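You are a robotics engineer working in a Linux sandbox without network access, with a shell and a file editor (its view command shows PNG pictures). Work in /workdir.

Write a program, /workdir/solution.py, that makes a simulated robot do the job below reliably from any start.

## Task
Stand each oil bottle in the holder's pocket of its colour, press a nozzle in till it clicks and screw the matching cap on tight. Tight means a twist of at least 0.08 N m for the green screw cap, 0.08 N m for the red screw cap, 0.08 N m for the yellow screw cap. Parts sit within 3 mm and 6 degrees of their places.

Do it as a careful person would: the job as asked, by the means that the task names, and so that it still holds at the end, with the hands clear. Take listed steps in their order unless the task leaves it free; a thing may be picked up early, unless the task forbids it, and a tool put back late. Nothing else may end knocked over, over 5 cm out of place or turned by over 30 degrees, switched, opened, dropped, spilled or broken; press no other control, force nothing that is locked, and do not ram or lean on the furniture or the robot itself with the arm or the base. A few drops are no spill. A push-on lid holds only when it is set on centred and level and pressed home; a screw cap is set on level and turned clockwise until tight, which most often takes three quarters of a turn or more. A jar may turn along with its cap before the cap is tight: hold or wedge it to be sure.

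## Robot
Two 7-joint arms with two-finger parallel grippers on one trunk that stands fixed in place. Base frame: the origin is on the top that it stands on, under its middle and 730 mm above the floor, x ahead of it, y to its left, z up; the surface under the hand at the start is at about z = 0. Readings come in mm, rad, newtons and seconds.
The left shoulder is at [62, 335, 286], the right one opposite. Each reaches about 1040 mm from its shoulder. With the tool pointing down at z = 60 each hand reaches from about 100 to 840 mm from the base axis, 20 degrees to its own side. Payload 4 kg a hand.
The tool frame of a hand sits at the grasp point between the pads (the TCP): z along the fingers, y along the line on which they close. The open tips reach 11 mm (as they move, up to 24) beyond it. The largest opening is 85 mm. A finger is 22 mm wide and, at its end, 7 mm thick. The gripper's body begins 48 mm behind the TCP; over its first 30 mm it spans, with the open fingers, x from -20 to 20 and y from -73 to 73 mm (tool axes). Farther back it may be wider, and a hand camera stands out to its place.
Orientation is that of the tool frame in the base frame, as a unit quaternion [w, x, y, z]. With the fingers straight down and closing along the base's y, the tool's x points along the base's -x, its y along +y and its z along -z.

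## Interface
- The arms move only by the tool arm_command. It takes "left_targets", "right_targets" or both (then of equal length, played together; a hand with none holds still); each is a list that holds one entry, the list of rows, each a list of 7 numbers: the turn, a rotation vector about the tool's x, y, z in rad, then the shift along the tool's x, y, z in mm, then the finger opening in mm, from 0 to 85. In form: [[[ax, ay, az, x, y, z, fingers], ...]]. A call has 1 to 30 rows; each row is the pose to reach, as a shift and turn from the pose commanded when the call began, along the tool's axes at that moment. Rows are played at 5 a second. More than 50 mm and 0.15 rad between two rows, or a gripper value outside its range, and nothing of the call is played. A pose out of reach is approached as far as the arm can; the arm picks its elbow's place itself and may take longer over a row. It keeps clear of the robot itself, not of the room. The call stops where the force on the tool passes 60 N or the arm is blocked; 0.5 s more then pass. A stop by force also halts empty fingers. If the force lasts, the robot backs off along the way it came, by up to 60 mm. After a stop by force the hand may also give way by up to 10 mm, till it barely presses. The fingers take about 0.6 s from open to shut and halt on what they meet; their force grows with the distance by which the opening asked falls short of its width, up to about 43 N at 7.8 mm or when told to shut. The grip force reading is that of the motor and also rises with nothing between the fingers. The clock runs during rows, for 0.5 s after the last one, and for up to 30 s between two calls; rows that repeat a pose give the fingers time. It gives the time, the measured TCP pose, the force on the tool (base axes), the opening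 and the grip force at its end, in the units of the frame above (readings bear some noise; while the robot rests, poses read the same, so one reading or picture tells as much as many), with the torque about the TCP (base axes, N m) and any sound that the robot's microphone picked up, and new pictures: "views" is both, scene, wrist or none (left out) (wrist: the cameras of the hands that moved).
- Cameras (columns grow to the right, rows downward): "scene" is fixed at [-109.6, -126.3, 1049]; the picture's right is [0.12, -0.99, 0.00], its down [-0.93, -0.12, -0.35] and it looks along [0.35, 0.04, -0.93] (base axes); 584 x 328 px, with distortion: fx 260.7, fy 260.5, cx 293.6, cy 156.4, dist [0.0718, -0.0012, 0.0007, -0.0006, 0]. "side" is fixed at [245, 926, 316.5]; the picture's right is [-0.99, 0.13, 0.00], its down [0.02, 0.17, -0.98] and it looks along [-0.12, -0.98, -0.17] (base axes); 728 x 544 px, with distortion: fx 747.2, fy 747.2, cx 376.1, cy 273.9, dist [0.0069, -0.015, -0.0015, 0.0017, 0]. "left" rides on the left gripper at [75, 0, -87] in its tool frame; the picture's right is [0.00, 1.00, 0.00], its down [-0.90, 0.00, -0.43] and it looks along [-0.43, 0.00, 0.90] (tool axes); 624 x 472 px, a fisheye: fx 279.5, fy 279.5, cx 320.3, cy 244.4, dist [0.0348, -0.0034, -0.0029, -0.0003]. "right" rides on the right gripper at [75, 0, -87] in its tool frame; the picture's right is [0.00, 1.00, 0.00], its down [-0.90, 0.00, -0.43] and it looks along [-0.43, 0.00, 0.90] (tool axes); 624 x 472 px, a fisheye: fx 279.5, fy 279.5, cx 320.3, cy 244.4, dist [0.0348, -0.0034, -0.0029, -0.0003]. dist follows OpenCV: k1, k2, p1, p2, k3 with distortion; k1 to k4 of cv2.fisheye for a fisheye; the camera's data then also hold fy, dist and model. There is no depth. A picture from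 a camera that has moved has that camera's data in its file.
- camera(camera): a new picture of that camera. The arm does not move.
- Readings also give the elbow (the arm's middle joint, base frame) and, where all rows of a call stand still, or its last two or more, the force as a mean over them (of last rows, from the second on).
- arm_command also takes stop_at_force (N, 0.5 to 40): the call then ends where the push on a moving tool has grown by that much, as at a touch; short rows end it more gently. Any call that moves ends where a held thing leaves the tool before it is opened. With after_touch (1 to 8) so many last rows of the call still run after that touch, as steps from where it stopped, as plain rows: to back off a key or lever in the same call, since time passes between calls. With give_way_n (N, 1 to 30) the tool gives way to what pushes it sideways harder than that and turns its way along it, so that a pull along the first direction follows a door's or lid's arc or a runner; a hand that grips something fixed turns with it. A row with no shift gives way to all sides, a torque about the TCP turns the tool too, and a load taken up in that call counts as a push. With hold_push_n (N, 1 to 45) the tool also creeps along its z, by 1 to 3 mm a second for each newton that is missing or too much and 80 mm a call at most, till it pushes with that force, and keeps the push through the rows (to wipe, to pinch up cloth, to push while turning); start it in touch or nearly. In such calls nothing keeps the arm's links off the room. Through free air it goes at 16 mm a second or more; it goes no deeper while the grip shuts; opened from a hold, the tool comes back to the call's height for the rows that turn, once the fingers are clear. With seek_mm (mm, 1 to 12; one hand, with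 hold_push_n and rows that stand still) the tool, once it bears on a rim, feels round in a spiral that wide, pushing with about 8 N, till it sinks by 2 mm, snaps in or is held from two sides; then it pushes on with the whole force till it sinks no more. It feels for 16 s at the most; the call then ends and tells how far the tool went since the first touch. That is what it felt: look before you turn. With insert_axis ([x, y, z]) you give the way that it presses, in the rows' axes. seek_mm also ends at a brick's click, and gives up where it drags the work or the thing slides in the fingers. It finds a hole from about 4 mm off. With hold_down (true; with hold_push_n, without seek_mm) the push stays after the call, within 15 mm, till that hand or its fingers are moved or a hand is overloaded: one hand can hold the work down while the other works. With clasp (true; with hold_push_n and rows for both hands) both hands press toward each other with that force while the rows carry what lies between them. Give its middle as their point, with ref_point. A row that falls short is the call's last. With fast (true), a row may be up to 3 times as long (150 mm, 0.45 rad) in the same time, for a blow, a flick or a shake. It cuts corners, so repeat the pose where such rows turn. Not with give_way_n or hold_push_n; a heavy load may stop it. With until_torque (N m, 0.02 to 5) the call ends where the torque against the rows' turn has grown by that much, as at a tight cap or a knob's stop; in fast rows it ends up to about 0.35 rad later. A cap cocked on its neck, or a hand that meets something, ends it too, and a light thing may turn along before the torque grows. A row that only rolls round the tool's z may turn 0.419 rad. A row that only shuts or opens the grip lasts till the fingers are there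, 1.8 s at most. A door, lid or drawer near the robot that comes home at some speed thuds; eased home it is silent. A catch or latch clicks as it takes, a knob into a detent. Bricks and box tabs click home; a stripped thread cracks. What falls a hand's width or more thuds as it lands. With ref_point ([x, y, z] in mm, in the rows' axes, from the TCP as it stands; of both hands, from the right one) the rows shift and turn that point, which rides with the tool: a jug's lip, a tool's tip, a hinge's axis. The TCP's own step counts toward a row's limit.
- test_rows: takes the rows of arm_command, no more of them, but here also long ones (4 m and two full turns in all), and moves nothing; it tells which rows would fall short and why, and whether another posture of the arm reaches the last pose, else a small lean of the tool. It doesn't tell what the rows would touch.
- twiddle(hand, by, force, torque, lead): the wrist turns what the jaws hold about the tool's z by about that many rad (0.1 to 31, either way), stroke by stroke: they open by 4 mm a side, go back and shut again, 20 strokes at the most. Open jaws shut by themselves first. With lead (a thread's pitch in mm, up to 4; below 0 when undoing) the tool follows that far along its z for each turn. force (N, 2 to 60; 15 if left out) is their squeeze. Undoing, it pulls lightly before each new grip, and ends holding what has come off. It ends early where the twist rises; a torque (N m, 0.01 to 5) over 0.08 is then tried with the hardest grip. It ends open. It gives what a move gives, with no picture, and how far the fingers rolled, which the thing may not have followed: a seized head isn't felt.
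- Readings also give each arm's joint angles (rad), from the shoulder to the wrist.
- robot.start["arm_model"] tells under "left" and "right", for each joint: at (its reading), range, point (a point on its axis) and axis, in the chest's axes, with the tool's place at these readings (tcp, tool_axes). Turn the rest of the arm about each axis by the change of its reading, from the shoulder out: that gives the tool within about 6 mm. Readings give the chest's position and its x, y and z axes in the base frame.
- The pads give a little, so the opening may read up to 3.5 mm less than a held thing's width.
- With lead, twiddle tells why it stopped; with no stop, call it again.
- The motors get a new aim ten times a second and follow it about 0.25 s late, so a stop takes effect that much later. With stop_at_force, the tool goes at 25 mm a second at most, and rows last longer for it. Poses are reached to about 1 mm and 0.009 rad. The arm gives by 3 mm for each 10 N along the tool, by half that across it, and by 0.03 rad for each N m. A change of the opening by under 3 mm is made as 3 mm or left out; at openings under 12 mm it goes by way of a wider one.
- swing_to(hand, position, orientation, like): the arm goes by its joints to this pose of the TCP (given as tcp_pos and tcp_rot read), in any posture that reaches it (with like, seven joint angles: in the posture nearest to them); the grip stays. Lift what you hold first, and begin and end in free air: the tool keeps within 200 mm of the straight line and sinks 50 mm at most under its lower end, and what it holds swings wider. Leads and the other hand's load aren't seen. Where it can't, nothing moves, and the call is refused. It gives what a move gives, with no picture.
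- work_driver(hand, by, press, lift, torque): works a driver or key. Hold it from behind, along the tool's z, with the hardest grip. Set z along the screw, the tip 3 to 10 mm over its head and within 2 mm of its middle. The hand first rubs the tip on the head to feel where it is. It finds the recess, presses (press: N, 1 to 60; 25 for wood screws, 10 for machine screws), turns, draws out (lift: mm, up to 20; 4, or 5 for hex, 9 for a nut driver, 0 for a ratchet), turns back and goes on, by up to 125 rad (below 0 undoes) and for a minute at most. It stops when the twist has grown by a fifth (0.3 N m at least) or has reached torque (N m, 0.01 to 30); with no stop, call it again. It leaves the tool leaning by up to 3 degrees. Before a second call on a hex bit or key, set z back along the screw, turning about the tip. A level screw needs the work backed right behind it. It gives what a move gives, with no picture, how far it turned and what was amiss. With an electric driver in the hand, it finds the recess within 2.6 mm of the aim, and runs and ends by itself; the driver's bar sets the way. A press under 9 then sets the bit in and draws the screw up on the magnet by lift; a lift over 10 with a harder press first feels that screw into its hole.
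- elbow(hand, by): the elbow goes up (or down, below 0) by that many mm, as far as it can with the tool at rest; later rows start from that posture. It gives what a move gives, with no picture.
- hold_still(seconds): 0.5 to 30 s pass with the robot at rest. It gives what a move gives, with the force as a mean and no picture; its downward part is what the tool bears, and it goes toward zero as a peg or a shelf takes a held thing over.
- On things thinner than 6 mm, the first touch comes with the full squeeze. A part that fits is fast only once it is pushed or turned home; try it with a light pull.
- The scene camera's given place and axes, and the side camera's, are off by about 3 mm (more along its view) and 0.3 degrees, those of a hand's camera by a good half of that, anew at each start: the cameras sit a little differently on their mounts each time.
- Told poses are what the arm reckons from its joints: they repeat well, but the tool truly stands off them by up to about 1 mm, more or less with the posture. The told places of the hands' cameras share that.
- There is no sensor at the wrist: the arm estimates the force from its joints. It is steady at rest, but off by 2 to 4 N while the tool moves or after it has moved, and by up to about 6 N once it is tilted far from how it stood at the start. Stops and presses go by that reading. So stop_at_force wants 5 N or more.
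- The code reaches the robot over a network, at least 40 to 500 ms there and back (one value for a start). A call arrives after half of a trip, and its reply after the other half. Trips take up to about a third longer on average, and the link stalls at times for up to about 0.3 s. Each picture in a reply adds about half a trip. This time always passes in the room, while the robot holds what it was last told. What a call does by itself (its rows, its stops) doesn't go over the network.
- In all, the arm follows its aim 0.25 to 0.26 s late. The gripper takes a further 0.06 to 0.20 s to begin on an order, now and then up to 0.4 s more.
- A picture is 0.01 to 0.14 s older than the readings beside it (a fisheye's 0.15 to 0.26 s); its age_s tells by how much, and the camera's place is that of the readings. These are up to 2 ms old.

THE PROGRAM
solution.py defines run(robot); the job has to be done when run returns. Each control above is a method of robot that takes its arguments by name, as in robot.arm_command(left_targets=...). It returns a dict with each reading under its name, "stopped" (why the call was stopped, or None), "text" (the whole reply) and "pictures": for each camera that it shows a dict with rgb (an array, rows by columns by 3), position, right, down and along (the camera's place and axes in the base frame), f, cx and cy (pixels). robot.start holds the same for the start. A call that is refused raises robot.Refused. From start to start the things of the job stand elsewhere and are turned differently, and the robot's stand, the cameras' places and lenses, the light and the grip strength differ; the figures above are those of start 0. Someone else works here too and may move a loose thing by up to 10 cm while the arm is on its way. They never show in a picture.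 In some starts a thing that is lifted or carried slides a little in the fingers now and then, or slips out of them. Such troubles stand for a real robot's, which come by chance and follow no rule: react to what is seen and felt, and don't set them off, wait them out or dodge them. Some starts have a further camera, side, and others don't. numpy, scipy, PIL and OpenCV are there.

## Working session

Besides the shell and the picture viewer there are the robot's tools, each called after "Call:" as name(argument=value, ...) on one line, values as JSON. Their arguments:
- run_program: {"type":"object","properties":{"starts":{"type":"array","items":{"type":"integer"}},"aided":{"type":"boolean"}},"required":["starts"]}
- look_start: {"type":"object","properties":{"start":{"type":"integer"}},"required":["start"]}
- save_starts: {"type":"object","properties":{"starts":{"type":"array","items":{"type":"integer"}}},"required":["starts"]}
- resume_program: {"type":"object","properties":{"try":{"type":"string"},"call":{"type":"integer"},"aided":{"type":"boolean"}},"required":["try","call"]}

Start 0 reads:
t: 0.0
left_tcp_pos: [363.2, 95.8, 348.5]
left_tcp_rot: [0.0, 0.001, 1.0, 0.001]
left_force: [0.0, 0.0, 0.0]
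left_torque: [0.0, 0.0, 0.0]
left_gripper_width: 85.3
left_gripper_force: 0.1
left_joint angles: [0.372, 0.192, -0.351, 1.524, 0.066, 1.44, 2.419]
left_elbow: [134.9, 307.1, 699.2]
right_tcp_pos: [479.9, -255.1, 310.9]
right_tcp_rot: [0.001, 0.0, 1.0, 0.0]
right_force: [0.0, 0.0, 0.0]
right_torque: [0.0, 0.0, 0.0]
right_gripper_width: 85.3
right_gripper_force: 0.0
right_joint angles: [-0.579, 0.585, -1.29, 1.477, 0.56, 1.496, 2.436]
right_elbow: [244.0, -462.9, 640.1]
chest position: [0.1, 0.0, 285.8]
chest axes: [[1.0, -0.0002, 0.0], [0.0002, 1.0, 0.0], [0.0, 0.0, 1.0]]
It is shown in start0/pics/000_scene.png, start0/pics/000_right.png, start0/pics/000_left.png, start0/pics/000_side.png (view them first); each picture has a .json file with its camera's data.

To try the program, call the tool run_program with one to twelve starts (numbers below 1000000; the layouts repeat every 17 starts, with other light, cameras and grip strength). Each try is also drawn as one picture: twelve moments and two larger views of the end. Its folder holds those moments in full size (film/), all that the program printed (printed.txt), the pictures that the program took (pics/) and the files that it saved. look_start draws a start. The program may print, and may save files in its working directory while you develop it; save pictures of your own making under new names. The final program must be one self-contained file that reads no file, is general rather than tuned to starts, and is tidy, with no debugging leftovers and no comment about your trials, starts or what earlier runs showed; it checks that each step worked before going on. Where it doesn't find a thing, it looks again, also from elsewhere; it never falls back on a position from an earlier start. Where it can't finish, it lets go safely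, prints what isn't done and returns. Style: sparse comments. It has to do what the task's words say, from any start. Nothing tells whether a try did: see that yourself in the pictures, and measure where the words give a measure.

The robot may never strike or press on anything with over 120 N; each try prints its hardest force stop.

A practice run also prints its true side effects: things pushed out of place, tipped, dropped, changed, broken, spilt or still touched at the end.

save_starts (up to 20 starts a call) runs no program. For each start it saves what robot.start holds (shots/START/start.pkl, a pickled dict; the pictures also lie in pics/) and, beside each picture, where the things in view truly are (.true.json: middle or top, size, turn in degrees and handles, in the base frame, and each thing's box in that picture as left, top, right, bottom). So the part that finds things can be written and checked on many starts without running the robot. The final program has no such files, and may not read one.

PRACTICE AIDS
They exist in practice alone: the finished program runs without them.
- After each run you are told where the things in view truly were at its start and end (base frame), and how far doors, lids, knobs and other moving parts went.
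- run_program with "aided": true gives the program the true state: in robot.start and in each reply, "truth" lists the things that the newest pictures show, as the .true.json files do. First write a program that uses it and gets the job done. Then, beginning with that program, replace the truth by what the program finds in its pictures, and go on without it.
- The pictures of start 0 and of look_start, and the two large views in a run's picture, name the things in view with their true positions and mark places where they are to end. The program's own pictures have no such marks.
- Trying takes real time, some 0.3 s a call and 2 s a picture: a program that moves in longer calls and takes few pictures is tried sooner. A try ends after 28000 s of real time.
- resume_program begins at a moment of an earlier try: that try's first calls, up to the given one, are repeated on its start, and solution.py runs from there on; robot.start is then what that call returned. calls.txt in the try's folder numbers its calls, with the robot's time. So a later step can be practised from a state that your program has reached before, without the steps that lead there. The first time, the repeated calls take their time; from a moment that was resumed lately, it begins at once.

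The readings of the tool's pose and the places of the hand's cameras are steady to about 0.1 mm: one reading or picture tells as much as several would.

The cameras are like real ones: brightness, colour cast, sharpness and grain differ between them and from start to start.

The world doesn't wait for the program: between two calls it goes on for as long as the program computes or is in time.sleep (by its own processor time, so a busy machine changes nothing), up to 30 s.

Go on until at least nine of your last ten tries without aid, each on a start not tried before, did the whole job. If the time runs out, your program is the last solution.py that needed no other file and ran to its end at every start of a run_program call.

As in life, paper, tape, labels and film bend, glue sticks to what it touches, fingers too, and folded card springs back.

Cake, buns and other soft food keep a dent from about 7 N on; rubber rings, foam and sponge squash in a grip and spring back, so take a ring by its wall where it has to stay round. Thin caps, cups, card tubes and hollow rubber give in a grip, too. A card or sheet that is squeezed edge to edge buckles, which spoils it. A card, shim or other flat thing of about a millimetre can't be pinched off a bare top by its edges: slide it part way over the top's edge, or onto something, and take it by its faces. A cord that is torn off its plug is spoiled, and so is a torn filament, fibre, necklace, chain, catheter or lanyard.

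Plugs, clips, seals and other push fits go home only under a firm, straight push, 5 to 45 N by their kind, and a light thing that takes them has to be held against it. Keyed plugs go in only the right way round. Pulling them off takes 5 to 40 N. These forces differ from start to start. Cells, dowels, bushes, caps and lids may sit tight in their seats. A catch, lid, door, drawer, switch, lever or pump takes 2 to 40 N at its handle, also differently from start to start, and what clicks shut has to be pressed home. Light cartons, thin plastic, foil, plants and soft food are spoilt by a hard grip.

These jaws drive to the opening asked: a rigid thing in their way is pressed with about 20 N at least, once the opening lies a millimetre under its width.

```bash
cd /workdir; ls -laR . | head -50; nproc; free -g; python3 --version; for f in start0/pics/*.json; do echo $f; cat $f; echo; done
```

```text
.:
total 16
drwxr-xr-x  4 agent agent 4096 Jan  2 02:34 .
drwxr-xr-x 22 root  root  4096 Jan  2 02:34 ..
drwxr-xr-x  2 agent agent 4096 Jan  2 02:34 pics
drwxr-xr-x  3 agent agent 4096 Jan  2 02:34 start0

./pics:
total 8
drwxr-xr-x 2 agent agent 4096 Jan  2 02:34 .
drwxr-xr-x 4 agent agent 4096 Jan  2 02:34 ..

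./start0:
total 12
drwxr-xr-x 3 agent agent 4096 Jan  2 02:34 .
drwxr-xr-x 4 agent agent 4096 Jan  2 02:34 ..
drwxr-xr-x 2 agent agent 4096 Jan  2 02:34 pics

./start0/pics:
total 1560
drwxr-xr-x 2 agent agent   4096 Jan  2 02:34 .
drwxr-xr-x 3 agent agent   4096 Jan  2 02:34 ..
-rw-r--r-- 1 agent agent    269 Jan  1  1970 000_left.json
-rw-r--r-- 1 agent agent 385270 Jan  1  1970 000_left.png
-rw-r--r-- 1 agent agent    271 Jan  1  1970 000_right.json
-rw-r--r-- 1 agent agent 393924 Jan  1  1970 000_right.png
-rw-r--r-- 1 agent agent    276 Jan  1  1970 000_scene.json
-rw-r--r-- 1 agent agent 275251 Jan  1  1970 000_scene.png
-rw-r--r-- 1 agent agent    269 Jan  1  1970 000_side.json
-rw-r--r-- 1 agent agent 505401 Jan  1  1970 000_side.png
2
               total        used        free      shared  buff/cache   available
Mem:               3           0           3           0           0           3
Swap:              0           0           0
Python 3.13.15
start0/pics/000_left.json
{"position": [289.1, 96.3, 435.9], "right": [0.0017, 1.0, 0.0015], "down": [0.9032, -0.0022, 0.4294], "along": [0.4294, 0.0006, -0.9032], "f": 279.5, "cx": 320.3, "cy": 244.4, "fy": 279.5, "dist": [0.0348, -0.0034, -0.0029, -0.0003], "model": "fisheye", "age_s": 0.236}
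start0/pics/000_right.json
{"position": [404.8, -254.7, 397.7], "right": [0.0004, 1.0, 0.0004], "down": [0.9025, -0.0007, 0.4308], "along": [0.4308, 0.0002, -0.9025], "f": 279.5, "cx": 320.3, "cy": 244.4, "fy": 279.5, "dist": [0.0348, -0.0034, -0.0029, -0.0003], "model": "fisheye", "age_s": 0.251}
start0/pics/000_scene.json
{"position": [-109.6, -126.3, 1049.0], "right": [0.1247, -0.9922, 0.0], "down": [-0.9276, -0.1166, -0.3548], "along": [0.352, 0.0443, -0.9349], "f": 260.7, "cx": 293.6, "cy": 156.4, "fy": 260.5, "dist": [0.0718, -0.0012, 0.0007, -0.0006, 0], "model": "radial", "age_s": 0.048}
start0/pics/000_side.json
{"position": [245.0, 926.0, 316.5], "right": [-0.992, 0.1262, 0.0], "down": [0.022, 0.173, -0.9847], "along": [-0.1243, -0.9768, -0.1744], "f": 747.2, "cx": 376.1, "cy": 273.9, "fy": 747.2, "dist": [0.0069, -0.015, -0.0015, 0.0017, 0], "model": "radial", "age_s": 0.04}
```

View /workdir/start0/pics/000_scene.png

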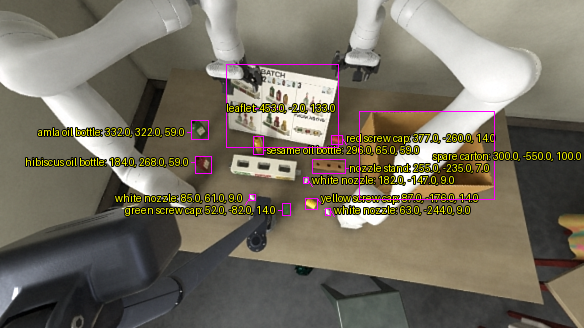

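View /workdir/start0/pics/000_right.png

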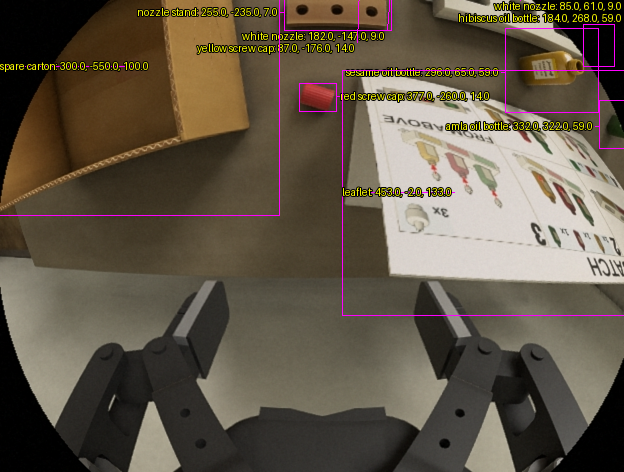

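View /workdir/start0/pics/000_left.png

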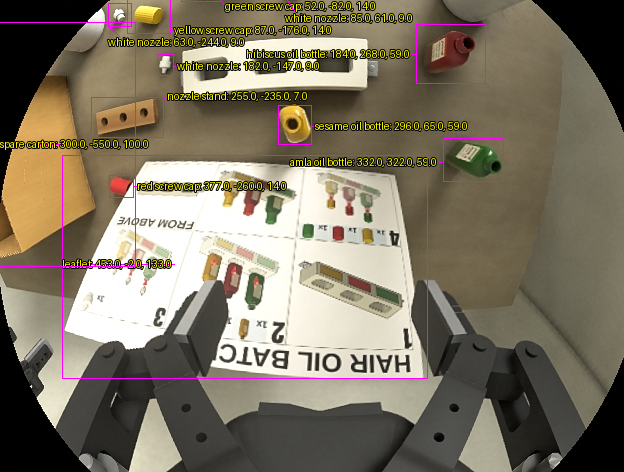

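View /workdir/start0/pics/000_side.png

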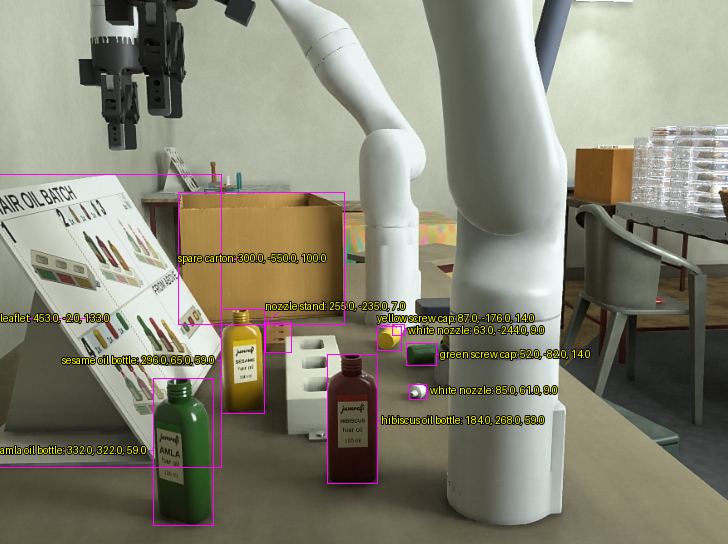

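Call:
save_starts(starts=[0,1,2,3,4,5,6,7,8,9,10,11,12,13,14,15,16])

```text
shots/0: start.pkl, pics/000_scene.true.json, pics/000_right.true.json, pics/000_left.true.json, pics/000_side.true.json
shots/1: start.pkl, pics/000_scene.true.json, pics/000_right.true.json, pics/000_left.true.json, pics/000_side.true.json
shots/2: start.pkl, pics/000_scene.true.json, pics/000_right.true.json, pics/000_left.true.json, pics/000_side.true.json
shots/3: start.pkl, pics/000_scene.true.json, pics/000_right.true.json, pics/000_left.true.json, pics/000_side.true.json
shots/4: start.pkl, pics/000_scene.true.json, pics/000_right.true.json, pics/000_left.true.json, pics/000_side.true.json
shots/5: start.pkl, pics/000_scene.true.json, pics/000_right.true.json, pics/000_left.true.json, pics/000_side.true.json
shots/6: start.pkl, pics/000_scene.true.json, pics/000_right.true.json, pics/000_left.true.json, pics/000_side.true.json
shots/7: start.pkl, pics/000_scene.true.json, pics/000_right.true.json, pics/000_left.true.json, pics/000_side.true.json
shots/8: start.pkl, pics/000_scene.true.json, pics/000_right.true.json, pics/000_left.true.json, pics/000_side.true.json
shots/9: start.pkl, pics/000_scene.true.json, pics/000_right.true.json, pics/000_left.true.json, pics/000_side.true.json
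shots/10: start.pkl, pics/000_scene.true.json, pics/000_right.true.json, pics/000_left.true.json, pics/000_side.true.json
shots/11: start.pkl, pics/000_scene.true.json, pics/000_right.true.json, pics/000_left.true.json, pics/000_side.true.json
shots/12: start.pkl, pics/000_scene.true.json, pics/000_right.true.json, pics/000_left.true.json, pics/000_side.true.json
shots/13: start.pkl, pics/000_scene.true.json, pics/000_right.true.json, pics/000_left.true.json, pics/000_side.true.json
shots/14: start.pkl, pics/000_scene.true.json, pics/000_right.true.json, pics/000_left.true.json, pics/000_side.true.json
shots/15: start.pkl, pics/000_scene.true.json, pics/000_right.true.json, pics/000_left.true.json, pics/000_side.true.json
shots/16: start.pkl, pics/000_scene.true.json, pics/000_right.true.json, pics/000_left.true.json, pics/000_side.true.json
```

```bash
cd /workdir; ls -R shots/0; cat shots/0/pics/000_scene.true.json; echo; python3 -c "
import pickle
s=pickle.load(open('shots/0/start.pkl','rb'))
for k,v in s.items():
    if k=='pictures':
        for c,p in v.items(): print(c,{a:(b if a!='rgb' else b.shape) for a,b in p.items()})
    else: print(k,':',v)
"; pip list 2>/dev/null
```

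```text
shots/0:
pics
start.pkl

shots/0/pics:
000_left.json
000_left.png
000_left.true.json
000_right.json
000_right.png
000_right.true.json
000_scene.json
000_scene.png
000_scene.true.json
000_side.json
000_side.png
000_side.true.json
{"time_s": 0.0, "things": [{"name": "amla oil bottle", "centre": [332.0, 322.0, 59.0], "size": [46.0, 28.0, 118.0], "yaw": 144.0, "tilt": 0, "foot_top_z": [0.0, 118.0], "box": [191, 120, 208, 139]}, {"name": "hibiscus oil bottle", "centre": [184.0, 268.0, 59.0], "size": [46.0, 28.0, 118.0], "yaw": -3.0, "tilt": 0, "foot_top_z": [0.0, 118.0], "box": [195, 156, 211, 173]}, {"name": "sesame oil bottle", "centre": [296.0, 65.0, 59.0], "size": [46.0, 28.0, 118.0], "yaw": 18.0, "tilt": 0, "foot_top_z": [0.0, 118.0], "box": [253, 136, 263, 154]}, {"name": "white nozzle", "centre": [63.0, -244.0, 9.0], "size": [18.0, 18.0, 27.0], "yaw": 95.0, "tilt": 90, "foot_top_z": [0.0, 18.0], "box": [325, 208, 330, 215]}, {"name": "green screw cap", "centre": [52.0, -82.0, 14.0], "size": [28.0, 28.0, 39.0], "yaw": -163.0, "tilt": 90, "foot_top_z": [0.0, 28.0], "box": [282, 203, 290, 215]}, {"name": "white nozzle", "centre": [85.0, 61.0, 9.0], "size": [18.0, 18.0, 27.0], "yaw": 142.0, "tilt": 90, "foot_top_z": [-2.0, 19.0], "box": [249, 194, 255, 200]}, {"name": "red screw cap", "centre": [377.0, -260.0, 14.0], "size": [28.0, 28.0, 39.0], "yaw": 72.0, "tilt": 90, "foot_top_z": [0.0, 28.0], "box": [331, 135, 342, 144]}, {"name": "white nozzle", "centre": [182.0, -147.0, 9.0], "size": [18.0, 18.0, 27.0], "yaw": 169.0, "tilt": 90, "foot_top_z": [0.0, 18.0], "box": [303, 177, 308, 183]}, {"name": "yellow screw cap", "centre": [87.0, -176.0, 14.0], "size": [28.0, 28.0, 39.0], "yaw": -114.0, "tilt": 90, "foot_top_z": [0.0, 28.0], "box": [305, 198, 317, 209]}, {"name":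 "leaflet", "centre": [453.0, -2.0, 133.0], "size": [420.0, 193.0, 265.0], "yaw": -95.0, "tilt": 0, "foot_top_z": [0.0, 265.0], "box": [226, 64, 338, 147]}, {"name": "nozzle stand", "centre": [255.0, -235.0, 7.0], "size": [130.0, 40.0, 14.0], "yaw": -90.0, "tilt": 0, "foot_top_z": [0.0, 14.0], "box": [312, 159, 345, 173]}, {"name": "spare carton", "centre": [300.0, -550.0, 100.0], "size": [360.0, 280.0, 200.0], "yaw": -83.0, "tilt": 0, "foot_top_z": [0.0, 200.0], "box": [359, 111, 494, 199]}]}
stopped : None
text : t: 0.0
left_tcp_pos: [363.2, 95.8, 348.5]
left_tcp_rot: [0.0, 0.001, 1.0, 0.001]
left_force: [0.0, 0.0, 0.0]
left_torque: [0.0, 0.0, 0.0]
left_gripper_width: 85.3
left_gripper_force: 0.1
left_joint angles: [0.372, 0.192, -0.351, 1.524, 0.066, 1.44, 2.419]
left_elbow: [134.9, 307.1, 699.2]
right_tcp_pos: [479.9, -255.1, 310.9]
right_tcp_rot: [0.001, 0.0, 1.0, 0.0]
right_force: [0.0, 0.0, 0.0]
right_torque: [0.0, 0.0, 0.0]
right_gripper_width: 85.3
right_gripper_force: 0.0
right_joint angles: [-0.579, 0.585, -1.29, 1.477, 0.56, 1.496, 2.436]
right_elbow: [244.0, -462.9, 640.1]
chest position: [0.1, 0.0, 285.8]
chest axes: [[1.0, -0.0002, 0.0], [0.0002, 1.0, 0.0], [0.0, 0.0, 1.0]]
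t : 0.0
left_tcp_pos : [363.2, 95.8, 348.5]
left_tcp_rot : [0.0, 0.001, 1.0, 0.001]
left_force : [0.0, 0.0, 0.0]
left_torque : [0.0, 0.0, 0.0]
left_gripper_width : 85.3
left_gripper_force : 0.1
left_joint angles : [0.372, 0.192, -0.351, 1.524, 0.066, 1.44, 2.419]
left_elbow : [134.9, 307.1, 699.2]
right_tcp_pos : [479.9, -255.1, 310.9]
right_tcp_rot : [0.001, 0.0, 1.0, 0.0]
right_force : [0.0, 0.0, 0.0]
right_torque : [0.0, 0.0, 0.0]
right_gripper_width : 85.3
right_gripper_force : 0.0
right_joint angles : [-0.579, 0.585, -1.29, 1.477, 0.56, 1.496, 2.436]
right_elbow : [244.0, -462.9, 640.1]
chest position : [0.1, 0.0, 285.8]
chest axes : [[1.0, -0.0002, 0.0], [0.0002, 1.0, 0.0], [0.0, 0.0, 1.0]]
scene {'position': array([-109.6, -126.3, 1049. ]), 'right': array([ 0.1247, -0.9922,  0.    ]), 'down': array([-0.9276, -0.1166, -0.3548]), 'along': array([ 0.352 ,  0.0443, -0.9349]), 'f': 260.7, 'cx': 293.6, 'cy': 156.4, 'fy': 260.5, 'dist': array([ 0.0718, -0.0012,  0.0007, -0.0006,  0.    ]), 'model': 'radial', 'age_s': 0.048, 'rgb': (328, 584, 3)}
right {'position': array([ 404.8, -254.7,  397.7]), 'right': array([4.e-04, 1.e+00, 4.e-04]), 'down': array([ 9.025e-01, -7.000e-04,  4.308e-01]), 'along': array([ 4.308e-01,  2.000e-04, -9.025e-01]), 'f': 279.5, 'cx': 320.3, 'cy': 244.4, 'fy': 279.5, 'dist': array([ 0.0348, -0.0034, -0.0029, -0.0003]), 'model': 'fisheye', 'age_s': 0.251, 'rgb': (472, 624, 3)}
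left {'position': array([289.1,  96.3, 435.9]), 'right': array([0.0017, 1.    , 0.0015]), 'down': array([ 0.9032, -0.0022,  0.4294]), 'along': array([ 4.294e-01,  6.000e-04, -9.032e-01]), 'f': 279.5, 'cx': 320.3, 'cy': 244.4, 'fy': 279.5, 'dist': array([ 0.0348, -0.0034, -0.0029, -0.0003]), 'model': 'fisheye', 'age_s': 0.236, 'rgb': (472, 624, 3)}
side {'position': array([245. , 926. , 316.5]), 'right': array([-0.992 ,  0.1262,  0.    ]), 'down': array([ 0.022 ,  0.173 , -0.9847]), 'along': array([-0.1243, -0.9768, -0.1744]), 'f': 747.2, 'cx': 376.1, 'cy': 273.9, 'fy': 747.2, 'dist': array([ 0.0069, -0.015 , -0.0015,  0.0017,  0.    ]), 'model': 'radial', 'age_s': 0.04, 'rgb': (544, 728, 3)}
arm_model : {'left': {'at': [0.37088, 0.19129, -0.35116, 1.52402, 0.06667, 1.43937, 2.4185], 'range': [[-3.05433, 3.05433], [-2.19911, 2.19911], [-3.05433, 3.05433], [0.03491, 2.53073], [-3.05433, 3.05433], [-2.04204, 2.04204], [-3.05433, 3.05433]], 'point': [[60.0, 330.0, -128.3], [61.9, 335.0, 0.0], [101.5, 326.4, 206.6], [134.7, 307.1, 413.5], [285.1, 165.4, 386.3], [363.6, 95.6, 372.3], [363.4, 95.7, 204.9]], 'axis': [[0.0, 0.0, -1.0], [0.3625, 0.932, 0.0], [0.1773, -0.0689, 0.9817], [0.6551, 0.7527, -0.0654], [0.7419, -0.6573, -0.1324], [0.6632, 0.7484, 0.0006], [-0.0007, 0.0014, -1.0]], 'slides': [False, False, False, False, False, False, False], 'tcp': [363.3, 95.9, 62.8], 'tool_axes': [[-1.0, 0.002, 0.0007], [0.002, 1.0, 0.0014], [-0.0007, 0.0014, -1.0]]}, 'right': {'at': [-0.57997, 0.58451, -1.29067, 1.47742, 0.56095, 1.49557, 2.43613], 'range': [[-3.05433, 3.05433], [-2.19911, 2.19911], [-3.05433, 3.05433], [0.03491, 2.53073], [-3.05433, 3.05433], [-2.04204, 2.04204], [-3.05433, 3.05433]], 'point': [[60.0, -330.0, -128.3], [57.1, -334.5, 0.0], [150.7, -403.5, 175.5], [244.5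, -462.8, 354.3], [399.5, -323.8, 342.2], [479.8, -255.2, 334.4], [479.8, -255.0, 166.9]], 'axis': [[0.0, 0.0, 1.0], [0.5481, 0.8364, 0.0], [-0.4616, 0.3024, -0.834], [-0.5188, 0.6706, 0.5303], [-0.7595, -0.6463, 0.0742], [-0.6481, 0.7616, -0.0003], [-0.0009, -0.0004, 1.0]], 'slides': [False, False, False, False, False, False, False], 'tcp': [480.0, -255.0, 24.9], 'tool_axes': [[-1.0, 0.0004, -0.0009], [0.0004, 1.0, 0.0004], [0.0009, 0.0004, -1.0]]}}
```

```bash
cd /workdir; cat > /tmp/lay.py <<'E'
import json,glob,pickle,numpy as np
for s in range(17):
    th={}
    for f in glob.glob(f'shots/{s}/pics/*.true.json'):
        for t in json.load(open(f))['things']:
            th[(t['name'],tuple(t['centre']))]=t
    st=pickle.load(open(f'shots/{s}/start.pkl','rb'))
    print('==',s,st['left_tcp_pos'],st['right_tcp_pos'],st['chest position'],st['chest axes'][0], st['pictures']['scene']['position'],st['pictures']['scene']['f'],st['pictures']['scene']['rgb'].shape,st['pictures']['left']['rgb'].shape,st['pictures']['left']['f'], st['pictures']['side']['position'] if 'side' in st['pictures'] else None)
    for k in sorted(th):
        t=th[k]; print('   ',t['name'],t['centre'],t['size'],t['yaw'],t['tilt'],t['foot_top_z'],{a:b for a,b in t.items() if a not in('name','centre','size','yaw','tilt','foot_top_z','box')} or '')
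E
python3 /tmp/lay.py
```

```text
== 0 [363.2, 95.8, 348.5] [479.9, -255.1, 310.9] [0.1, 0.0, 285.8] [1.0, -0.0002, 0.0] [-109.6 -126.3 1049. ] 260.7 (328, 584, 3) (472, 624, 3) 279.5 [245.  926.  316.5]
    amla oil bottle [332.0, 322.0, 59.0] [46.0, 28.0, 118.0] 144.0 0 [0.0, 118.0] 
    green screw cap [52.0, -82.0, 14.0] [28.0, 28.0, 39.0] -163.0 90 [0.0, 28.0] 
    hibiscus oil bottle [184.0, 268.0, 59.0] [46.0, 28.0, 118.0] -3.0 0 [0.0, 118.0] 
    leaflet [453.0, -2.0, 133.0] [420.0, 193.0, 265.0] -95.0 0 [0.0, 265.0] 
    nozzle stand [255.0, -235.0, 7.0] [130.0, 40.0, 14.0] -90.0 0 [0.0, 14.0] 
    red screw cap [377.0, -260.0, 14.0] [28.0, 28.0, 39.0] 72.0 90 [0.0, 28.0] 
    sesame oil bottle [296.0, 65.0, 59.0] [46.0, 28.0, 118.0] 18.0 0 [0.0, 118.0] 
    spare carton [300.0, -550.0, 100.0] [360.0, 280.0, 200.0] -83.0 0 [0.0, 200.0] 
    white nozzle [63.0, -244.0, 9.0] [18.0, 18.0, 27.0] 95.0 90 [0.0, 18.0] 
    white nozzle [85.0, 61.0, 9.0] [18.0, 18.0, 27.0] 142.0 90 [-2.0, 19.0] 
    white nozzle [182.0, -147.0, 9.0] [18.0, 18.0, 27.0] 169.0 90 [0.0, 18.0] 
    yellow screw cap [87.0, -176.0, 14.0] [28.0, 28.0, 39.0] -114.0 90 [0.0, 28.0] 
== 1 [458.8, 30.9, 361.5] [473.9, -407.7, 323.3] [-0.0, -0.1, 285.7] [1.0, 0.0, 0.0] [ 651.2 -427.8 1021.2] 306.1 (328, 584, 3) (472, 624, 3) 279.5 [1567.2 -600.6  462. ]
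    amla oil bottle [109.0, -188.0, 59.0] [46.0, 28.0, 118.0] -89.0 0 [0.0, 118.0] 
    green screw cap [675.0, -319.0, 14.0] [28.0, 28.0, 39.0] 137.0 90 [0.0, 28.0] 
    hibiscus oil bottle [312.0, -128.0, 59.0] [46.0, 28.0, 118.0] -114.0 0 [0.0, 118.0] 
    leaflet [461.0, 245.0, 133.0] [420.0, 193.0, 265.0] -2.0 0 [0.0, 265.0] 
    nozzle stand [685.0, 5.0, 7.0] [130.0, 40.0, 14.0] 0.0 0 [0.0, 14.0] 
    red screw cap [434.0, -138.0, 14.0] [28.0, 28.0, 39.0] -150.0 90 [0.0, 28.0] 
    sesame oil bottle [119.0, -119.0, 59.0] [46.0, 28.0, 118.0] -161.0 0 [0.0, 118.0] 
    white nozzle [477.0, -207.0, 9.0] [18.0, 18.0, 27.0] 11.0 90 [0.0, 18.0] 
    white nozzle [512.0, -146.0, 9.0] [18.0, 18.0, 27.0] -138.0 90 [-1.0, 20.0] 
    white nozzle [740.0, -52.0, 9.0] [18.0, 18.0, 27.0] 97.0 90 [0.0, 18.0] 
    yellow screw cap [470.0, 61.0, 14.0] [28.0, 28.0, 39.0] 172.0 90 [0.0, 28.0] 
== 2 [457.0, -44.4, 361.1] [378.5, -521.2, 348.5] [0.2, 0.1, 285.7] [1.0, -0.0002, 0.0] [ -28.7 -161.4 1121.5] 384.8 (328, 584, 3) (472, 624, 3) 279.5 [696.9 601.1 546.9]
    amla oil bottle [193.0, 300.0, 59.0] [46.0, 28.0, 118.0] 83.0 0 [0.0, 118.0] 
    green screw cap [381.0, -304.0, 14.0] [28.0, 28.0, 39.0] 62.0 90 [0.0, 28.0] 
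    hibiscus oil bottle [300.0, 94.0, 59.0] [46.0, 28.0, 118.0] 139.0 0 [0.0, 118.0] 
    leaflet [548.0, -81.0, 133.0] [420.0, 193.0, 265.0] -95.0 0 [0.0, 265.0] 
    nozzle stand [305.0, -385.0, 7.0] [130.0, 40.0, 14.0] -90.0 0 [0.0, 14.0] 
    red screw cap [201.0, -290.0, 14.0] [28.0, 28.0, 39.0] -178.0 90 [0.0, 28.0] 
    sesame oil bottle [103.0, -120.0, 59.0] [46.0, 28.0, 118.0] -42.0 0 [0.0, 118.0] 
    spare carton [350.0, -700.0, 100.0] [360.0, 280.0, 200.0] -83.0 0 [0.0, 200.0] 
    white nozzle [139.0, -187.0, 9.0] [18.0, 18.0, 27.0] 52.0 90 [0.0, 18.0] 
    white nozzle [290.0, -269.0, 9.0] [18.0, 18.0, 27.0] -47.0 90 [-4.0, 21.0] 
    white nozzle [349.0, -80.0, 9.0] [18.0, 18.0, 27.0] 149.0 90 [-2.0, 20.0] 
    yellow screw cap [197.0, -122.0, 14.0] [28.0, 28.0, 39.0] -142.0 90 [0.0, 28.0] 
== 3 [438.0, 139.9, 303.4] [499.3, -214.3, 266.3] [0.1, -0.0, 285.9] [1.0, -0.0002, 0.0] [ 61.7 268.  950.4] 328.4 (328, 584, 3) (472, 624, 3) 279.5 [426.5 767.9 352.7]
    amla oil bottle [231.0, 206.0, 59.0] [46.0, 28.0, 118.0] 132.0 0 [0.0, 118.0] 
    green screw cap [353.0, -179.0, 14.0] [28.0, 28.0, 39.0] -34.0 90 [0.0, 28.0] 
    hibiscus oil bottle [317.0, 247.0, 59.0] [46.0, 28.0, 118.0] 99.0 0 [0.0, 118.0] 
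    leaflet [549.0, -22.0, 133.0] [420.0, 193.0, 265.0] -94.0 0 [0.0, 265.0] 
    nozzle stand [305.0, -285.0, 7.0] [130.0, 40.0, 14.0] -90.0 0 [0.0, 14.0] 
    red screw cap [198.0, -102.0, 14.0] [28.0, 28.0, 39.0] -158.0 90 [0.0, 28.0] 
    sesame oil bottle [171.0, 84.0, 59.0] [46.0, 28.0, 118.0] -20.0 0 [0.0, 118.0] 
    white nozzle [154.0, -248.0, 9.0] [18.0, 18.0, 27.0] 148.0 90 [0.0, 18.0] 
    white nozzle [336.0, -1.0, 9.0] [18.0, 18.0, 27.0] -109.0 90 [-1.0, 19.0] 
    white nozzle [370.0, -275.0, 9.0] [18.0, 18.0, 27.0] -118.0 90 [-2.0, 19.0] 
    yellow screw cap [74.0, -122.0, 14.0] [28.0, 28.0, 39.0] -37.0 90 [0.0, 28.0] 
== 4 [527.3, 402.7, 296.5] [456.6, -53.0, 271.3] [-0.1, -0.1, 285.8] [1.0, -0.0002, 0.0] [ -38.6  -82.2 1068.9] 247.8 (328, 584, 3) (472, 624, 3) 279.5 [856.7 668.1 459.1]
    amla oil bottle [86.0, 207.0, 59.0] [46.0, 28.0, 118.0] 91.0 0 [0.0, 118.0] 
    green screw cap [387.0, -29.0, 14.0] [28.0, 28.0, 39.0] 47.0 90 [0.0, 28.0] 
    hibiscus oil bottle [298.0, 399.0, 59.0] [46.0, 28.0, 118.0] -107.0 0 [0.0, 118.0] 
    leaflet [548.0, 52.0, 133.0] [420.0, 193.0, 265.0] -97.0 0 [0.0, 265.0] 
    nozzle stand [305.0, -185.0, 7.0] [130.0, 40.0, 14.0] -90.0 0 [0.0, 14.0] 
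    red screw cap [142.0, -265.0, 14.0] [28.0, 28.0, 39.0] 17.0 90 [0.0, 28.0] 
    sesame oil bottle [389.0, 446.0, 59.0] [46.0, 28.0, 118.0] -88.0 0 [0.0, 118.0] 
    white nozzle [113.0, -189.0, 9.0] [18.0, 18.0, 27.0] -114.0 90 [-3.0, 21.0] 
    white nozzle [156.0, 151.0, 9.0] [18.0, 18.0, 27.0] -164.0 90 [0.0, 18.0] 
    white nozzle [317.0, 63.0, 9.0] [18.0, 18.0, 27.0] -44.0 90 [-2.0, 19.0] 
    yellow screw cap [99.0, -37.0, 14.0] [28.0, 28.0, 39.0] 136.0 90 [0.0, 28.0] 
== 5 [372.1, 270.7, 316.7] [450.9, -88.8, 316.5] [-0.1, -0.2, 285.9] [1.0, -0.0002, 0.0] [ -65.3 -121.1 1062.8] 354.4 (328, 584, 3) (472, 624, 3) 279.5 [664.8 726.3 555.2]
    amla oil bottle [22.0, 217.0, 59.0] [46.0, 28.0, 118.0] -54.0 0 [0.0, 118.0] 
    green screw cap [167.0, -147.0, 14.0] [28.0, 28.0, 39.0] -178.0 90 [0.0, 28.0] 
    hibiscus oil bottle [209.0, 498.0, 59.0] [46.0, 28.0, 118.0] -43.0 0 [0.0, 118.0] 
    leaflet [496.0, 70.0, 133.0] [420.0, 193.0, 265.0] -88.0 0 [0.0, 265.0] 
    nozzle stand [305.0, -185.0, 7.0] [130.0, 40.0, 14.0] -90.0 0 [0.0, 14.0] 
    red screw cap [244.0, -186.0, 14.0] [28.0, 28.0, 39.0] -37.0 90 [0.0, 28.0] 
    sesame oil bottle [87.0, 133.0, 59.0] [46.0, 28.0, 118.0] 130.0 0 [0.0, 118.0] 
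    white nozzle [156.0, -319.0, 9.0] [18.0, 18.0, 27.0] 23.0 90 [-2.0, 20.0] 
    white nozzle [167.0, 131.0, 9.0] [18.0, 18.0, 27.0] -158.0 90 [-4.0, 22.0] 
    white nozzle [171.0, -68.0, 9.0] [18.0, 18.0, 27.0] 125.0 90 [0.0, 18.0] 
    yellow screw cap [347.0, 198.0, 14.0] [28.0, 28.0, 39.0] 14.0 90 [0.0, 28.0] 
== 6 [390.9, 557.7, 309.2] [371.8, 59.1, 310.6] [-0.1, -0.1, 286.0] [1.0, -0.0002, 0.0] [-101.9  119.7 1370.8] 450.5 (328, 584, 3) (472, 624, 3) 279.5 [-267.8 -447.9  519. ]
    amla oil bottle [174.0, 358.0, 59.0] [46.0, 28.0, 118.0] -47.0 0 [0.0, 118.0] 
    green screw cap [137.0, 129.0, 14.0] [28.0, 28.0, 39.0] -162.0 90 [0.0, 28.0] 
    hibiscus oil bottle [352.0, 428.0, 59.0] [46.0, 28.0, 118.0] -27.0 0 [0.0, 118.0] 
    leaflet [555.0, 110.0, 133.0] [420.0, 193.0, 265.0] -87.0 0 [0.0, 265.0] 
    nozzle stand [305.0, -135.0, 7.0] [130.0, 40.0, 14.0] -90.0 0 [0.0, 14.0] 
    red screw cap [377.0, 19.0, 14.0] [28.0, 28.0, 39.0] 91.0 90 [0.0, 28.0] 
    sesame oil bottle [346.0, 310.0, 59.0] [46.0, 28.0, 118.0] 70.0 0 [0.0, 118.0] 
    white nozzle [75.0, -101.0, 9.0] [18.0, 18.0, 27.0] -57.0 90 [0.0, 18.0] 
    white nozzle [173.0, -73.0, 9.0] [18.0, 18.0, 27.0] 151.0 90 [-3.0, 21.0] 
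    white nozzle [251.0, -72.0, 9.0] [18.0, 18.0, 27.0] 121.0 90 [0.0, 18.0] 
    yellow screw cap [406.0, 110.0, 14.0] [28.0, 28.0, 39.0] -133.0 90 [0.0, 28.0] 
== 7 [435.6, 451.5, 306.0] [451.9, 86.3, 280.3] [-0.0, -0.1, 285.8] [1.0, 0.0, 0.0] [ 32.  -26.7 942.8] 447.1 (328, 584, 3) (472, 624, 3) 279.5 [-100.1 -465.8  502.4]
    amla oil bottle [337.0, 370.0, 59.0] [46.0, 28.0, 118.0] 113.0 0 [0.0, 118.0] 
    green screw cap [195.0, 197.0, 14.0] [28.0, 28.0, 39.0] -135.0 90 [0.0, 28.0] 
    hibiscus oil bottle [349.0, 216.0, 59.0] [46.0, 28.0, 118.0] 103.0 0 [0.0, 118.0] 
    leaflet [543.0, 240.0, 133.0] [420.0, 193.0, 265.0] -92.0 0 [0.0, 265.0] 
    nozzle stand [305.0, -85.0, 7.0] [130.0, 40.0, 14.0] -90.0 0 [0.0, 14.0] 
    red screw cap [371.0, 47.0, 14.0] [28.0, 28.0, 39.0] 69.0 90 [0.0, 28.0] 
    sesame oil bottle [173.0, 304.0, 59.0] [46.0, 28.0, 118.0] 143.0 0 [0.0, 118.0] 
    white nozzle [168.0, 81.0, 9.0] [18.0, 18.0, 27.0] 69.0 90 [-2.0, 19.0] 
    white nozzle [198.0, 6.0, 9.0] [18.0, 18.0, 27.0] 26.0 90 [0.0, 18.0] 
    white nozzle [369.0, 291.0, 9.0] [18.0, 18.0, 27.0] 29.0 90 [-2.0, 19.0] 
    yellow screw cap [395.0, 133.0, 14.0] [28.0, 28.0, 39.0] 50.0 90 [0.0, 28.0] 
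== 8 [489.5, 597.9, 277.2] [371.3, 57.1, 341.2] [0.1, -0.2, 285.9] [1.0, -0.0002, 0.0] [ -69.8  293.  1116.5] 421.5 (328, 584, 3) (472, 624, 3) 279.5 [ 794.  -445.5  547.9]
    amla oil bottle [314.0, 273.0, 59.0] [46.0, 28.0, 118.0] -138.0 0 [0.0, 118.0] 
    green screw cap [114.0, 107.0, 14.0] [28.0, 28.0, 39.0] 67.0 90 [0.0, 28.0] 
    hibiscus oil bottle [172.0, 328.0, 59.0] [46.0, 28.0, 118.0] -151.0 0 [0.0, 118.0] 
    leaflet [487.0, 131.0, 133.0] [420.0, 193.0, 265.0] -86.0 0 [0.0, 265.0] 
    nozzle stand [255.0, -135.0, 7.0] [130.0, 40.0, 14.0] -90.0 0 [0.0, 14.0] 
    red screw cap [196.0, -71.0, 14.0] [28.0, 28.0, 39.0] 154.0 90 [0.0, 28.0] 
    sesame oil bottle [127.0, 188.0, 59.0] [46.0, 28.0, 118.0] -80.0 0 [0.0, 118.0] 
    white nozzle [59.0, -182.0, 9.0] [18.0, 18.0, 27.0] -156.0 90 [0.0, 18.0] 
    white nozzle [61.0, 68.0, 9.0] [18.0, 18.0, 27.0] 59.0 90 [0.0, 18.0] 
    white nozzle [303.0, 188.0, 9.0] [18.0, 18.0, 27.0] 76.0 90 [-2.0, 20.0] 
    yellow screw cap [308.0, 37.0, 14.0] [28.0, 28.0, 39.0] -99.0 90 [0.0, 28.0] 
== 9 [543.3, -9.3, 285.6] [429.9, -530.1, 284.9] [0.1, 0.0, 285.9] [1.0, 0.0, 0.0] [  60.4 -195.6 1046.9] 312.3 (328, 584, 3) (472, 624, 3) 279.5 [-281.1  446.4  511.9]
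    amla oil bottle [371.0, -14.0, 59.0] [46.0, 28.0, 118.0] -139.0 0 [0.0, 118.0] 
    green screw cap [156.0, -344.0, 14.0] [28.0, 28.0, 39.0] 93.0 90 [0.0, 28.0] 
    hibiscus oil bottle [195.0, 82.0, 59.0] [46.0, 28.0, 118.0] 29.0 0 [0.0, 118.0] 
    leaflet [555.0, -32.0, 133.0] [420.0, 193.0, 265.0] -86.0 0 [0.0, 265.0] 
    nozzle stand [305.0, -285.0, 7.0] [130.0, 40.0, 14.0] -90.0 0 [0.0, 14.0] 
    red screw cap [195.0, -230.0, 14.0] [28.0, 28.0, 39.0] 121.0 90 [0.0, 28.0] 
    sesame oil bottle [113.0, 47.0, 59.0] [46.0, 28.0, 118.0] -25.0 0 [0.0, 118.0] 
    spare carton [350.0, -600.0, 100.0] [360.0, 280.0, 200.0] -83.0 0 [0.0, 200.0] 
    white nozzle [157.0, -116.0, 9.0] [18.0, 18.0, 27.0] -12.0 90 [0.0, 18.0] 
    white nozzle [334.0, -156.0, 9.0] [18.0, 18.0, 27.0] -54.0 90 [-2.0, 19.0] 
    white nozzle [393.0, -77.0, 9.0] [18.0, 18.0, 27.0] -58.0 90 [-1.0, 19.0] 
    yellow screw cap [145.0, -35.0, 14.0] [28.0, 28.0, 39.0] 140.0 90 [0.0, 28.0] 
== 10 [442.8, 125.1, 322.0] [508.5, -270.9, 304.5] [0.1, 0.1, 285.8] [1.0, 0.0, 0.0] [  -7.8  -94.9 1045. ] 354.9 (328, 584, 3) (472, 624, 3) 279.5 [501.5 744.3 397.8]
    amla oil bottle [82.0, 138.0, 59.0] [46.0, 28.0, 118.0] 97.0 0 [0.0, 118.0] 
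    green screw cap [416.0, -295.0, 14.0] [28.0, 28.0, 39.0] 50.0 90 [0.0, 28.0] 
    hibiscus oil bottle [327.0, 216.0, 59.0] [46.0, 28.0, 118.0] 100.0 0 [0.0, 118.0] 
    leaflet [555.0, -31.0, 133.0] [420.0, 193.0, 265.0] -93.0 0 [0.0, 265.0] 
    nozzle stand [305.0, -285.0, 7.0] [130.0, 40.0, 14.0] -90.0 0 [0.0, 14.0] 
    red screw cap [399.0, -133.0, 14.0] [28.0, 28.0, 39.0] -106.0 90 [0.0, 28.0] 
    sesame oil bottle [382.0, 142.0, 59.0] [46.0, 28.0, 118.0] -92.0 0 [0.0, 118.0] 
    spare carton [350.0, -600.0, 100.0] [360.0, 280.0, 200.0] -83.0 0 [0.0, 200.0] 
    white nozzle [63.0, -82.0, 9.0] [18.0, 18.0, 27.0] 47.0 90 [-2.0, 19.0] 
    white nozzle [82.0, -234.0, 9.0] [18.0, 18.0, 27.0] -4.0 90 [0.0, 18.0] 
    white nozzle [226.0, -229.0, 9.0] [18.0, 18.0, 27.0] -139.0 90 [-1.0, 19.0] 
    yellow screw cap [375.0, 29.0, 14.0] [28.0, 28.0, 39.0] 62.0 90 [0.0, 28.0] 
== 11 [482.8, 510.1, 255.4] [376.2, 18.0, 313.7] [0.1, -0.1, 285.8] [1.0, 0.0, 0.0] [  39.2  138.2 1070.9] 298.0 (328, 584, 3) (472, 624, 3) 279.5 [ 567.9 1004.   363.3]
    amla oil bottle [350.0, 486.0, 59.0] [46.0, 28.0, 118.0] 90.0 0 [0.0, 118.0] 
    green screw cap [39.0, 80.0, 14.0] [28.0, 28.0, 39.0] -88.0 90 [0.0, 28.0] 
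    hibiscus oil bottle [183.0, 264.0, 59.0] [46.0, 28.0, 118.0] -96.0 0 [0.0, 118.0] 
    leaflet [555.0, 279.0, 133.0] [420.0, 193.0, 265.0] -82.0 0 [0.0, 265.0] 
    nozzle stand [305.0, -85.0, 7.0] [130.0, 40.0, 14.0] -90.0 0 [0.0, 14.0] 
    red screw cap [434.0, 12.0, 14.0] [28.0, 28.0, 39.0] 41.0 90 [0.0, 28.0] 
    sesame oil bottle [327.0, 386.0, 59.0] [46.0, 28.0, 118.0] -61.0 0 [0.0, 118.0] 
    white nozzle [170.0, 65.0, 9.0] [18.0, 18.0, 27.0] 23.0 90 [-4.0, 22.0] 
    white nozzle [309.0, 182.0, 9.0] [18.0, 18.0, 27.0] -145.0 90 [0.0, 18.0] 
    white nozzle [376.0, 226.0, 9.0] [18.0, 18.0, 27.0] 96.0 90 [-2.0, 19.0] 
    yellow screw cap [355.0, 44.0, 14.0] [28.0, 28.0, 39.0] -117.0 90 [0.0, 28.0] 
== 12 [470.7, 271.9, 290.5] [454.8, -69.3, 255.6] [-0.0, 0.0, 285.7] [1.0, -0.0002, 0.0] [-80.1 164.5 970.3] 381.5 (328, 584, 3) (472, 624, 3) 279.5 [-318.7 -466.8  515.9]
    amla oil bottle [160.0, 98.0, 59.0] [46.0, 28.0, 118.0] 91.0 0 [0.0, 118.0] 
    green screw cap [167.0, -154.0, 14.0] [28.0, 28.0, 39.0] -159.0 90 [0.0, 28.0] 
    hibiscus oil bottle [220.0, 308.0, 59.0] [46.0, 28.0, 118.0] 5.0 0 [0.0, 118.0] 
    leaflet [505.0, 228.0, 133.0] [420.0, 193.0, 265.0] -89.0 0 [0.0, 265.0] 
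    nozzle stand [255.0, -135.0, 7.0] [130.0, 40.0, 14.0] -90.0 0 [0.0, 14.0] 
    red screw cap [280.0, -19.0, 14.0] [28.0, 28.0, 39.0] -37.0 90 [0.0, 28.0] 
    sesame oil bottle [277.0, 311.0, 59.0] [46.0, 28.0, 118.0] 82.0 0 [0.0, 118.0] 
    white nozzle [272.0, 86.0, 9.0] [18.0, 18.0, 27.0] -178.0 90 [-4.0, 22.0] 
    white nozzle [329.0, 51.0, 9.0] [18.0, 18.0, 27.0] -98.0 90 [-3.0, 21.0] 
    white nozzle [414.0, -51.0, 9.0] [18.0, 18.0, 27.0] -54.0 90 [0.0, 18.0] 
    yellow screw cap [45.0, -129.0, 14.0] [28.0, 28.0, 39.0] 77.0 90 [0.0, 28.0] 
== 13 [482.6, 520.6, 299.3] [373.3, 48.9, 348.6] [-0.1, 0.1, 285.8] [1.0, -0.0002, 0.0] [ 133.8   86.8 1075.4] 361.5 (328, 584, 3) (472, 624, 3) 279.5 [-99.6 982.8 502.9]
    amla oil bottle [160.0, 368.0, 59.0] [46.0, 28.0, 118.0] 5.0 0 [0.0, 118.0] 
    green screw cap [197.0, -29.0, 14.0] [28.0, 28.0, 39.0] -174.0 90 [0.0, 28.0] 
    hibiscus oil bottle [74.0, 440.0, 59.0] [46.0, 28.0, 118.0] -72.0 0 [0.0, 118.0] 
    leaflet [548.0, 268.0, 133.0] [420.0, 193.0, 265.0] -87.0 0 [0.0, 265.0] 
    nozzle stand [305.0, -85.0, 7.0] [130.0, 40.0, 14.0] -90.0 0 [0.0, 14.0] 
    red screw cap [184.0, 160.0, 14.0] [28.0, 28.0, 39.0] -81.0 90 [0.0, 28.0] 
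    sesame oil bottle [354.0, 362.0, 59.0] [46.0, 28.0, 118.0] -98.0 0 [0.0, 118.0] 
    white nozzle [92.0, 74.0, 9.0] [18.0, 18.0, 27.0] 32.0 90 [0.0, 18.0] 
    white nozzle [332.0, 196.0, 9.0] [18.0, 18.0, 27.0] -113.0 90 [0.0, 18.0] 
    white nozzle [343.0, 105.0, 9.0] [18.0, 18.0, 27.0] 104.0 90 [-3.0, 21.0] 
    yellow screw cap [58.0, -101.0, 14.0] [28.0, 28.0, 39.0] -105.0 90 [0.0, 28.0] 
== 14 [455.0, 297.5, 276.7] [446.3, -110.3, 279.1] [-0.2, -0.2, 285.8] [1.0, -0.0002, 0.0] [-192.4 -111.1 1059.8] 278.5 (328, 584, 3) (472, 624, 3) 279.5 [396.  947.5 455.3]
    amla oil bottle [286.0, 18.0, 59.0] [46.0, 28.0, 118.0] -89.0 0 [0.0, 118.0] 
    green screw cap [15.0, -235.0, 14.0] [28.0, 28.0, 39.0] -107.0 90 [0.0, 28.0] 
    hibiscus oil bottle [196.0, 225.0, 59.0] [46.0, 28.0, 118.0] 140.0 0 [0.0, 118.0] 
    leaflet [443.0, 129.0, 133.0] [420.0, 193.0, 265.0] -84.0 0 [0.0, 265.0] 
    nozzle stand [255.0, -235.0, 7.0] [130.0, 40.0, 14.0] -90.0 0 [0.0, 14.0] 
    red screw cap [351.0, -127.0, 14.0] [28.0, 28.0, 39.0] 159.0 90 [0.0, 28.0] 
    sesame oil bottle [311.0, 410.0, 59.0] [46.0, 28.0, 118.0] 50.0 0 [0.0, 118.0] 
    white nozzle [80.0, -28.0, 9.0] [18.0, 18.0, 27.0] 81.0 90 [-2.0, 19.0] 
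    white nozzle [147.0, -125.0, 9.0] [18.0, 18.0, 27.0] 38.0 90 [-3.0, 22.0] 
    white nozzle [290.0, -130.0, 9.0] [18.0, 18.0, 27.0] -58.0 90 [0.0, 18.0] 
    yellow screw cap [109.0, 25.0, 14.0] [28.0, 28.0, 39.0] 127.0 90 [0.0, 28.0] 
== 15 [446.3, 110.2, 298.7] [355.6, -291.4, 360.4] [-0.0, -0.1, 285.7] [1.0, 0.0, 0.0] [-217.2 -137.5 1335.1] 450.5 (328, 584, 3) (472, 624, 3) 279.5 [311.1 853.7 371.4]
    amla oil bottle [157.0, 228.0, 59.0] [46.0, 28.0, 118.0] 140.0 0 [0.0, 118.0] 
    green screw cap [316.0, -96.0, 14.0] [28.0, 28.0, 39.0] 66.0 90 [0.0, 28.0] 
    hibiscus oil bottle [257.0, 315.0, 59.0] [46.0, 28.0, 118.0] -47.0 0 [0.0, 118.0] 
    leaflet [497.0, 2.0, 133.0] [420.0, 193.0, 265.0] -93.0 0 [0.0, 265.0] 
    nozzle stand [305.0, -285.0, 7.0] [130.0, 40.0, 14.0] -90.0 0 [0.0, 14.0] 
    red screw cap [184.0, -199.0, 14.0] [28.0, 28.0, 39.0] 106.0 90 [0.0, 28.0] 
    sesame oil bottle [104.0, 49.0, 59.0] [46.0, 28.0, 118.0] -113.0 0 [0.0, 118.0] 
    spare carton [350.0, -600.0, 100.0] [360.0, 280.0, 200.0] -83.0 0 [0.0, 200.0] 
    white nozzle [61.0, -172.0, 9.0] [18.0, 18.0, 27.0] 81.0 90 [-2.0, 19.0] 
    white nozzle [127.0, -140.0, 9.0] [18.0, 18.0, 27.0] 118.0 90 [0.0, 18.0] 
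    white nozzle [140.0, -24.0, 9.0] [18.0, 18.0, 27.0] 170.0 90 [-2.0, 19.0] 
    yellow screw cap [245.0, -216.0, 14.0] [28.0, 28.0, 39.0] -5.0 90 [0.0, 28.0] 
== 16 [374.8, 505.6, 340.3] [376.0, 12.1, 332.3] [0.1, -0.0, 285.7] [1.0, -0.0002, 0.0] [-164.8   80.4 1397.1] 450.5 (328, 584, 3) (472, 624, 3) 279.5 [485.7 946.9 424.5]
    amla oil bottle [241.0, 328.0, 59.0] [46.0, 28.0, 118.0] 47.0 0 [0.0, 118.0] 
    green screw cap [192.0, -32.0, 14.0] [28.0, 28.0, 39.0] -93.0 90 [0.0, 28.0] 
    hibiscus oil bottle [357.0, 221.0, 59.0] [46.0, 28.0, 118.0] -63.0 0 [0.0, 118.0] 
    leaflet [542.0, 27.0, 133.0] [420.0, 193.0, 265.0] -82.0 0 [0.0, 265.0] 
    nozzle stand [305.0, -185.0, 7.0] [130.0, 40.0, 14.0] -90.0 0 [0.0, 14.0] 
    red screw cap [138.0, -180.0, 14.0] [28.0, 28.0, 39.0] 106.0 90 [0.0, 28.0] 
    sesame oil bottle [90.0, 187.0, 59.0] [46.0, 28.0, 118.0] -118.0 0 [0.0, 118.0] 
    white nozzle [177.0, -86.0, 9.0] [18.0, 18.0, 27.0] -2.0 90 [-1.0, 20.0] 
    white nozzle [178.0, 101.0, 9.0] [18.0, 18.0, 27.0] -100.0 90 [0.0, 18.0] 
    white nozzle [372.0, -119.0, 9.0] [18.0, 18.0, 27.0] 8.0 90 [-2.0, 20.0] 
    yellow screw cap [116.0, 98.0, 14.0] [28.0, 28.0, 39.0] -100.0 90 [0.0, 28.0] 
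```

```bash
cd /workdir; mkdir -p v; cat > /tmp/m.py <<'E'
import cv2,numpy as np
for name,cam,rng in (('a','scene',range(0,6)),('b','scene',range(6,12)),('c','scene',range(12,17))):
    ims=[cv2.resize(cv2.imread(f'shots/{s}/pics/000_{cam}.png'),(876,492),interpolation=cv2.INTER_CUBIC) for s in rng]
    while len(ims)<6: ims.append(ims[0]*0)
    cv2.imwrite(f'v/{name}.png',np.vstack([np.hstack(ims[i:i+2]) for i in (0,2,4)]))
E
python3 /tmp/m.py
```

```text
(no output)
```

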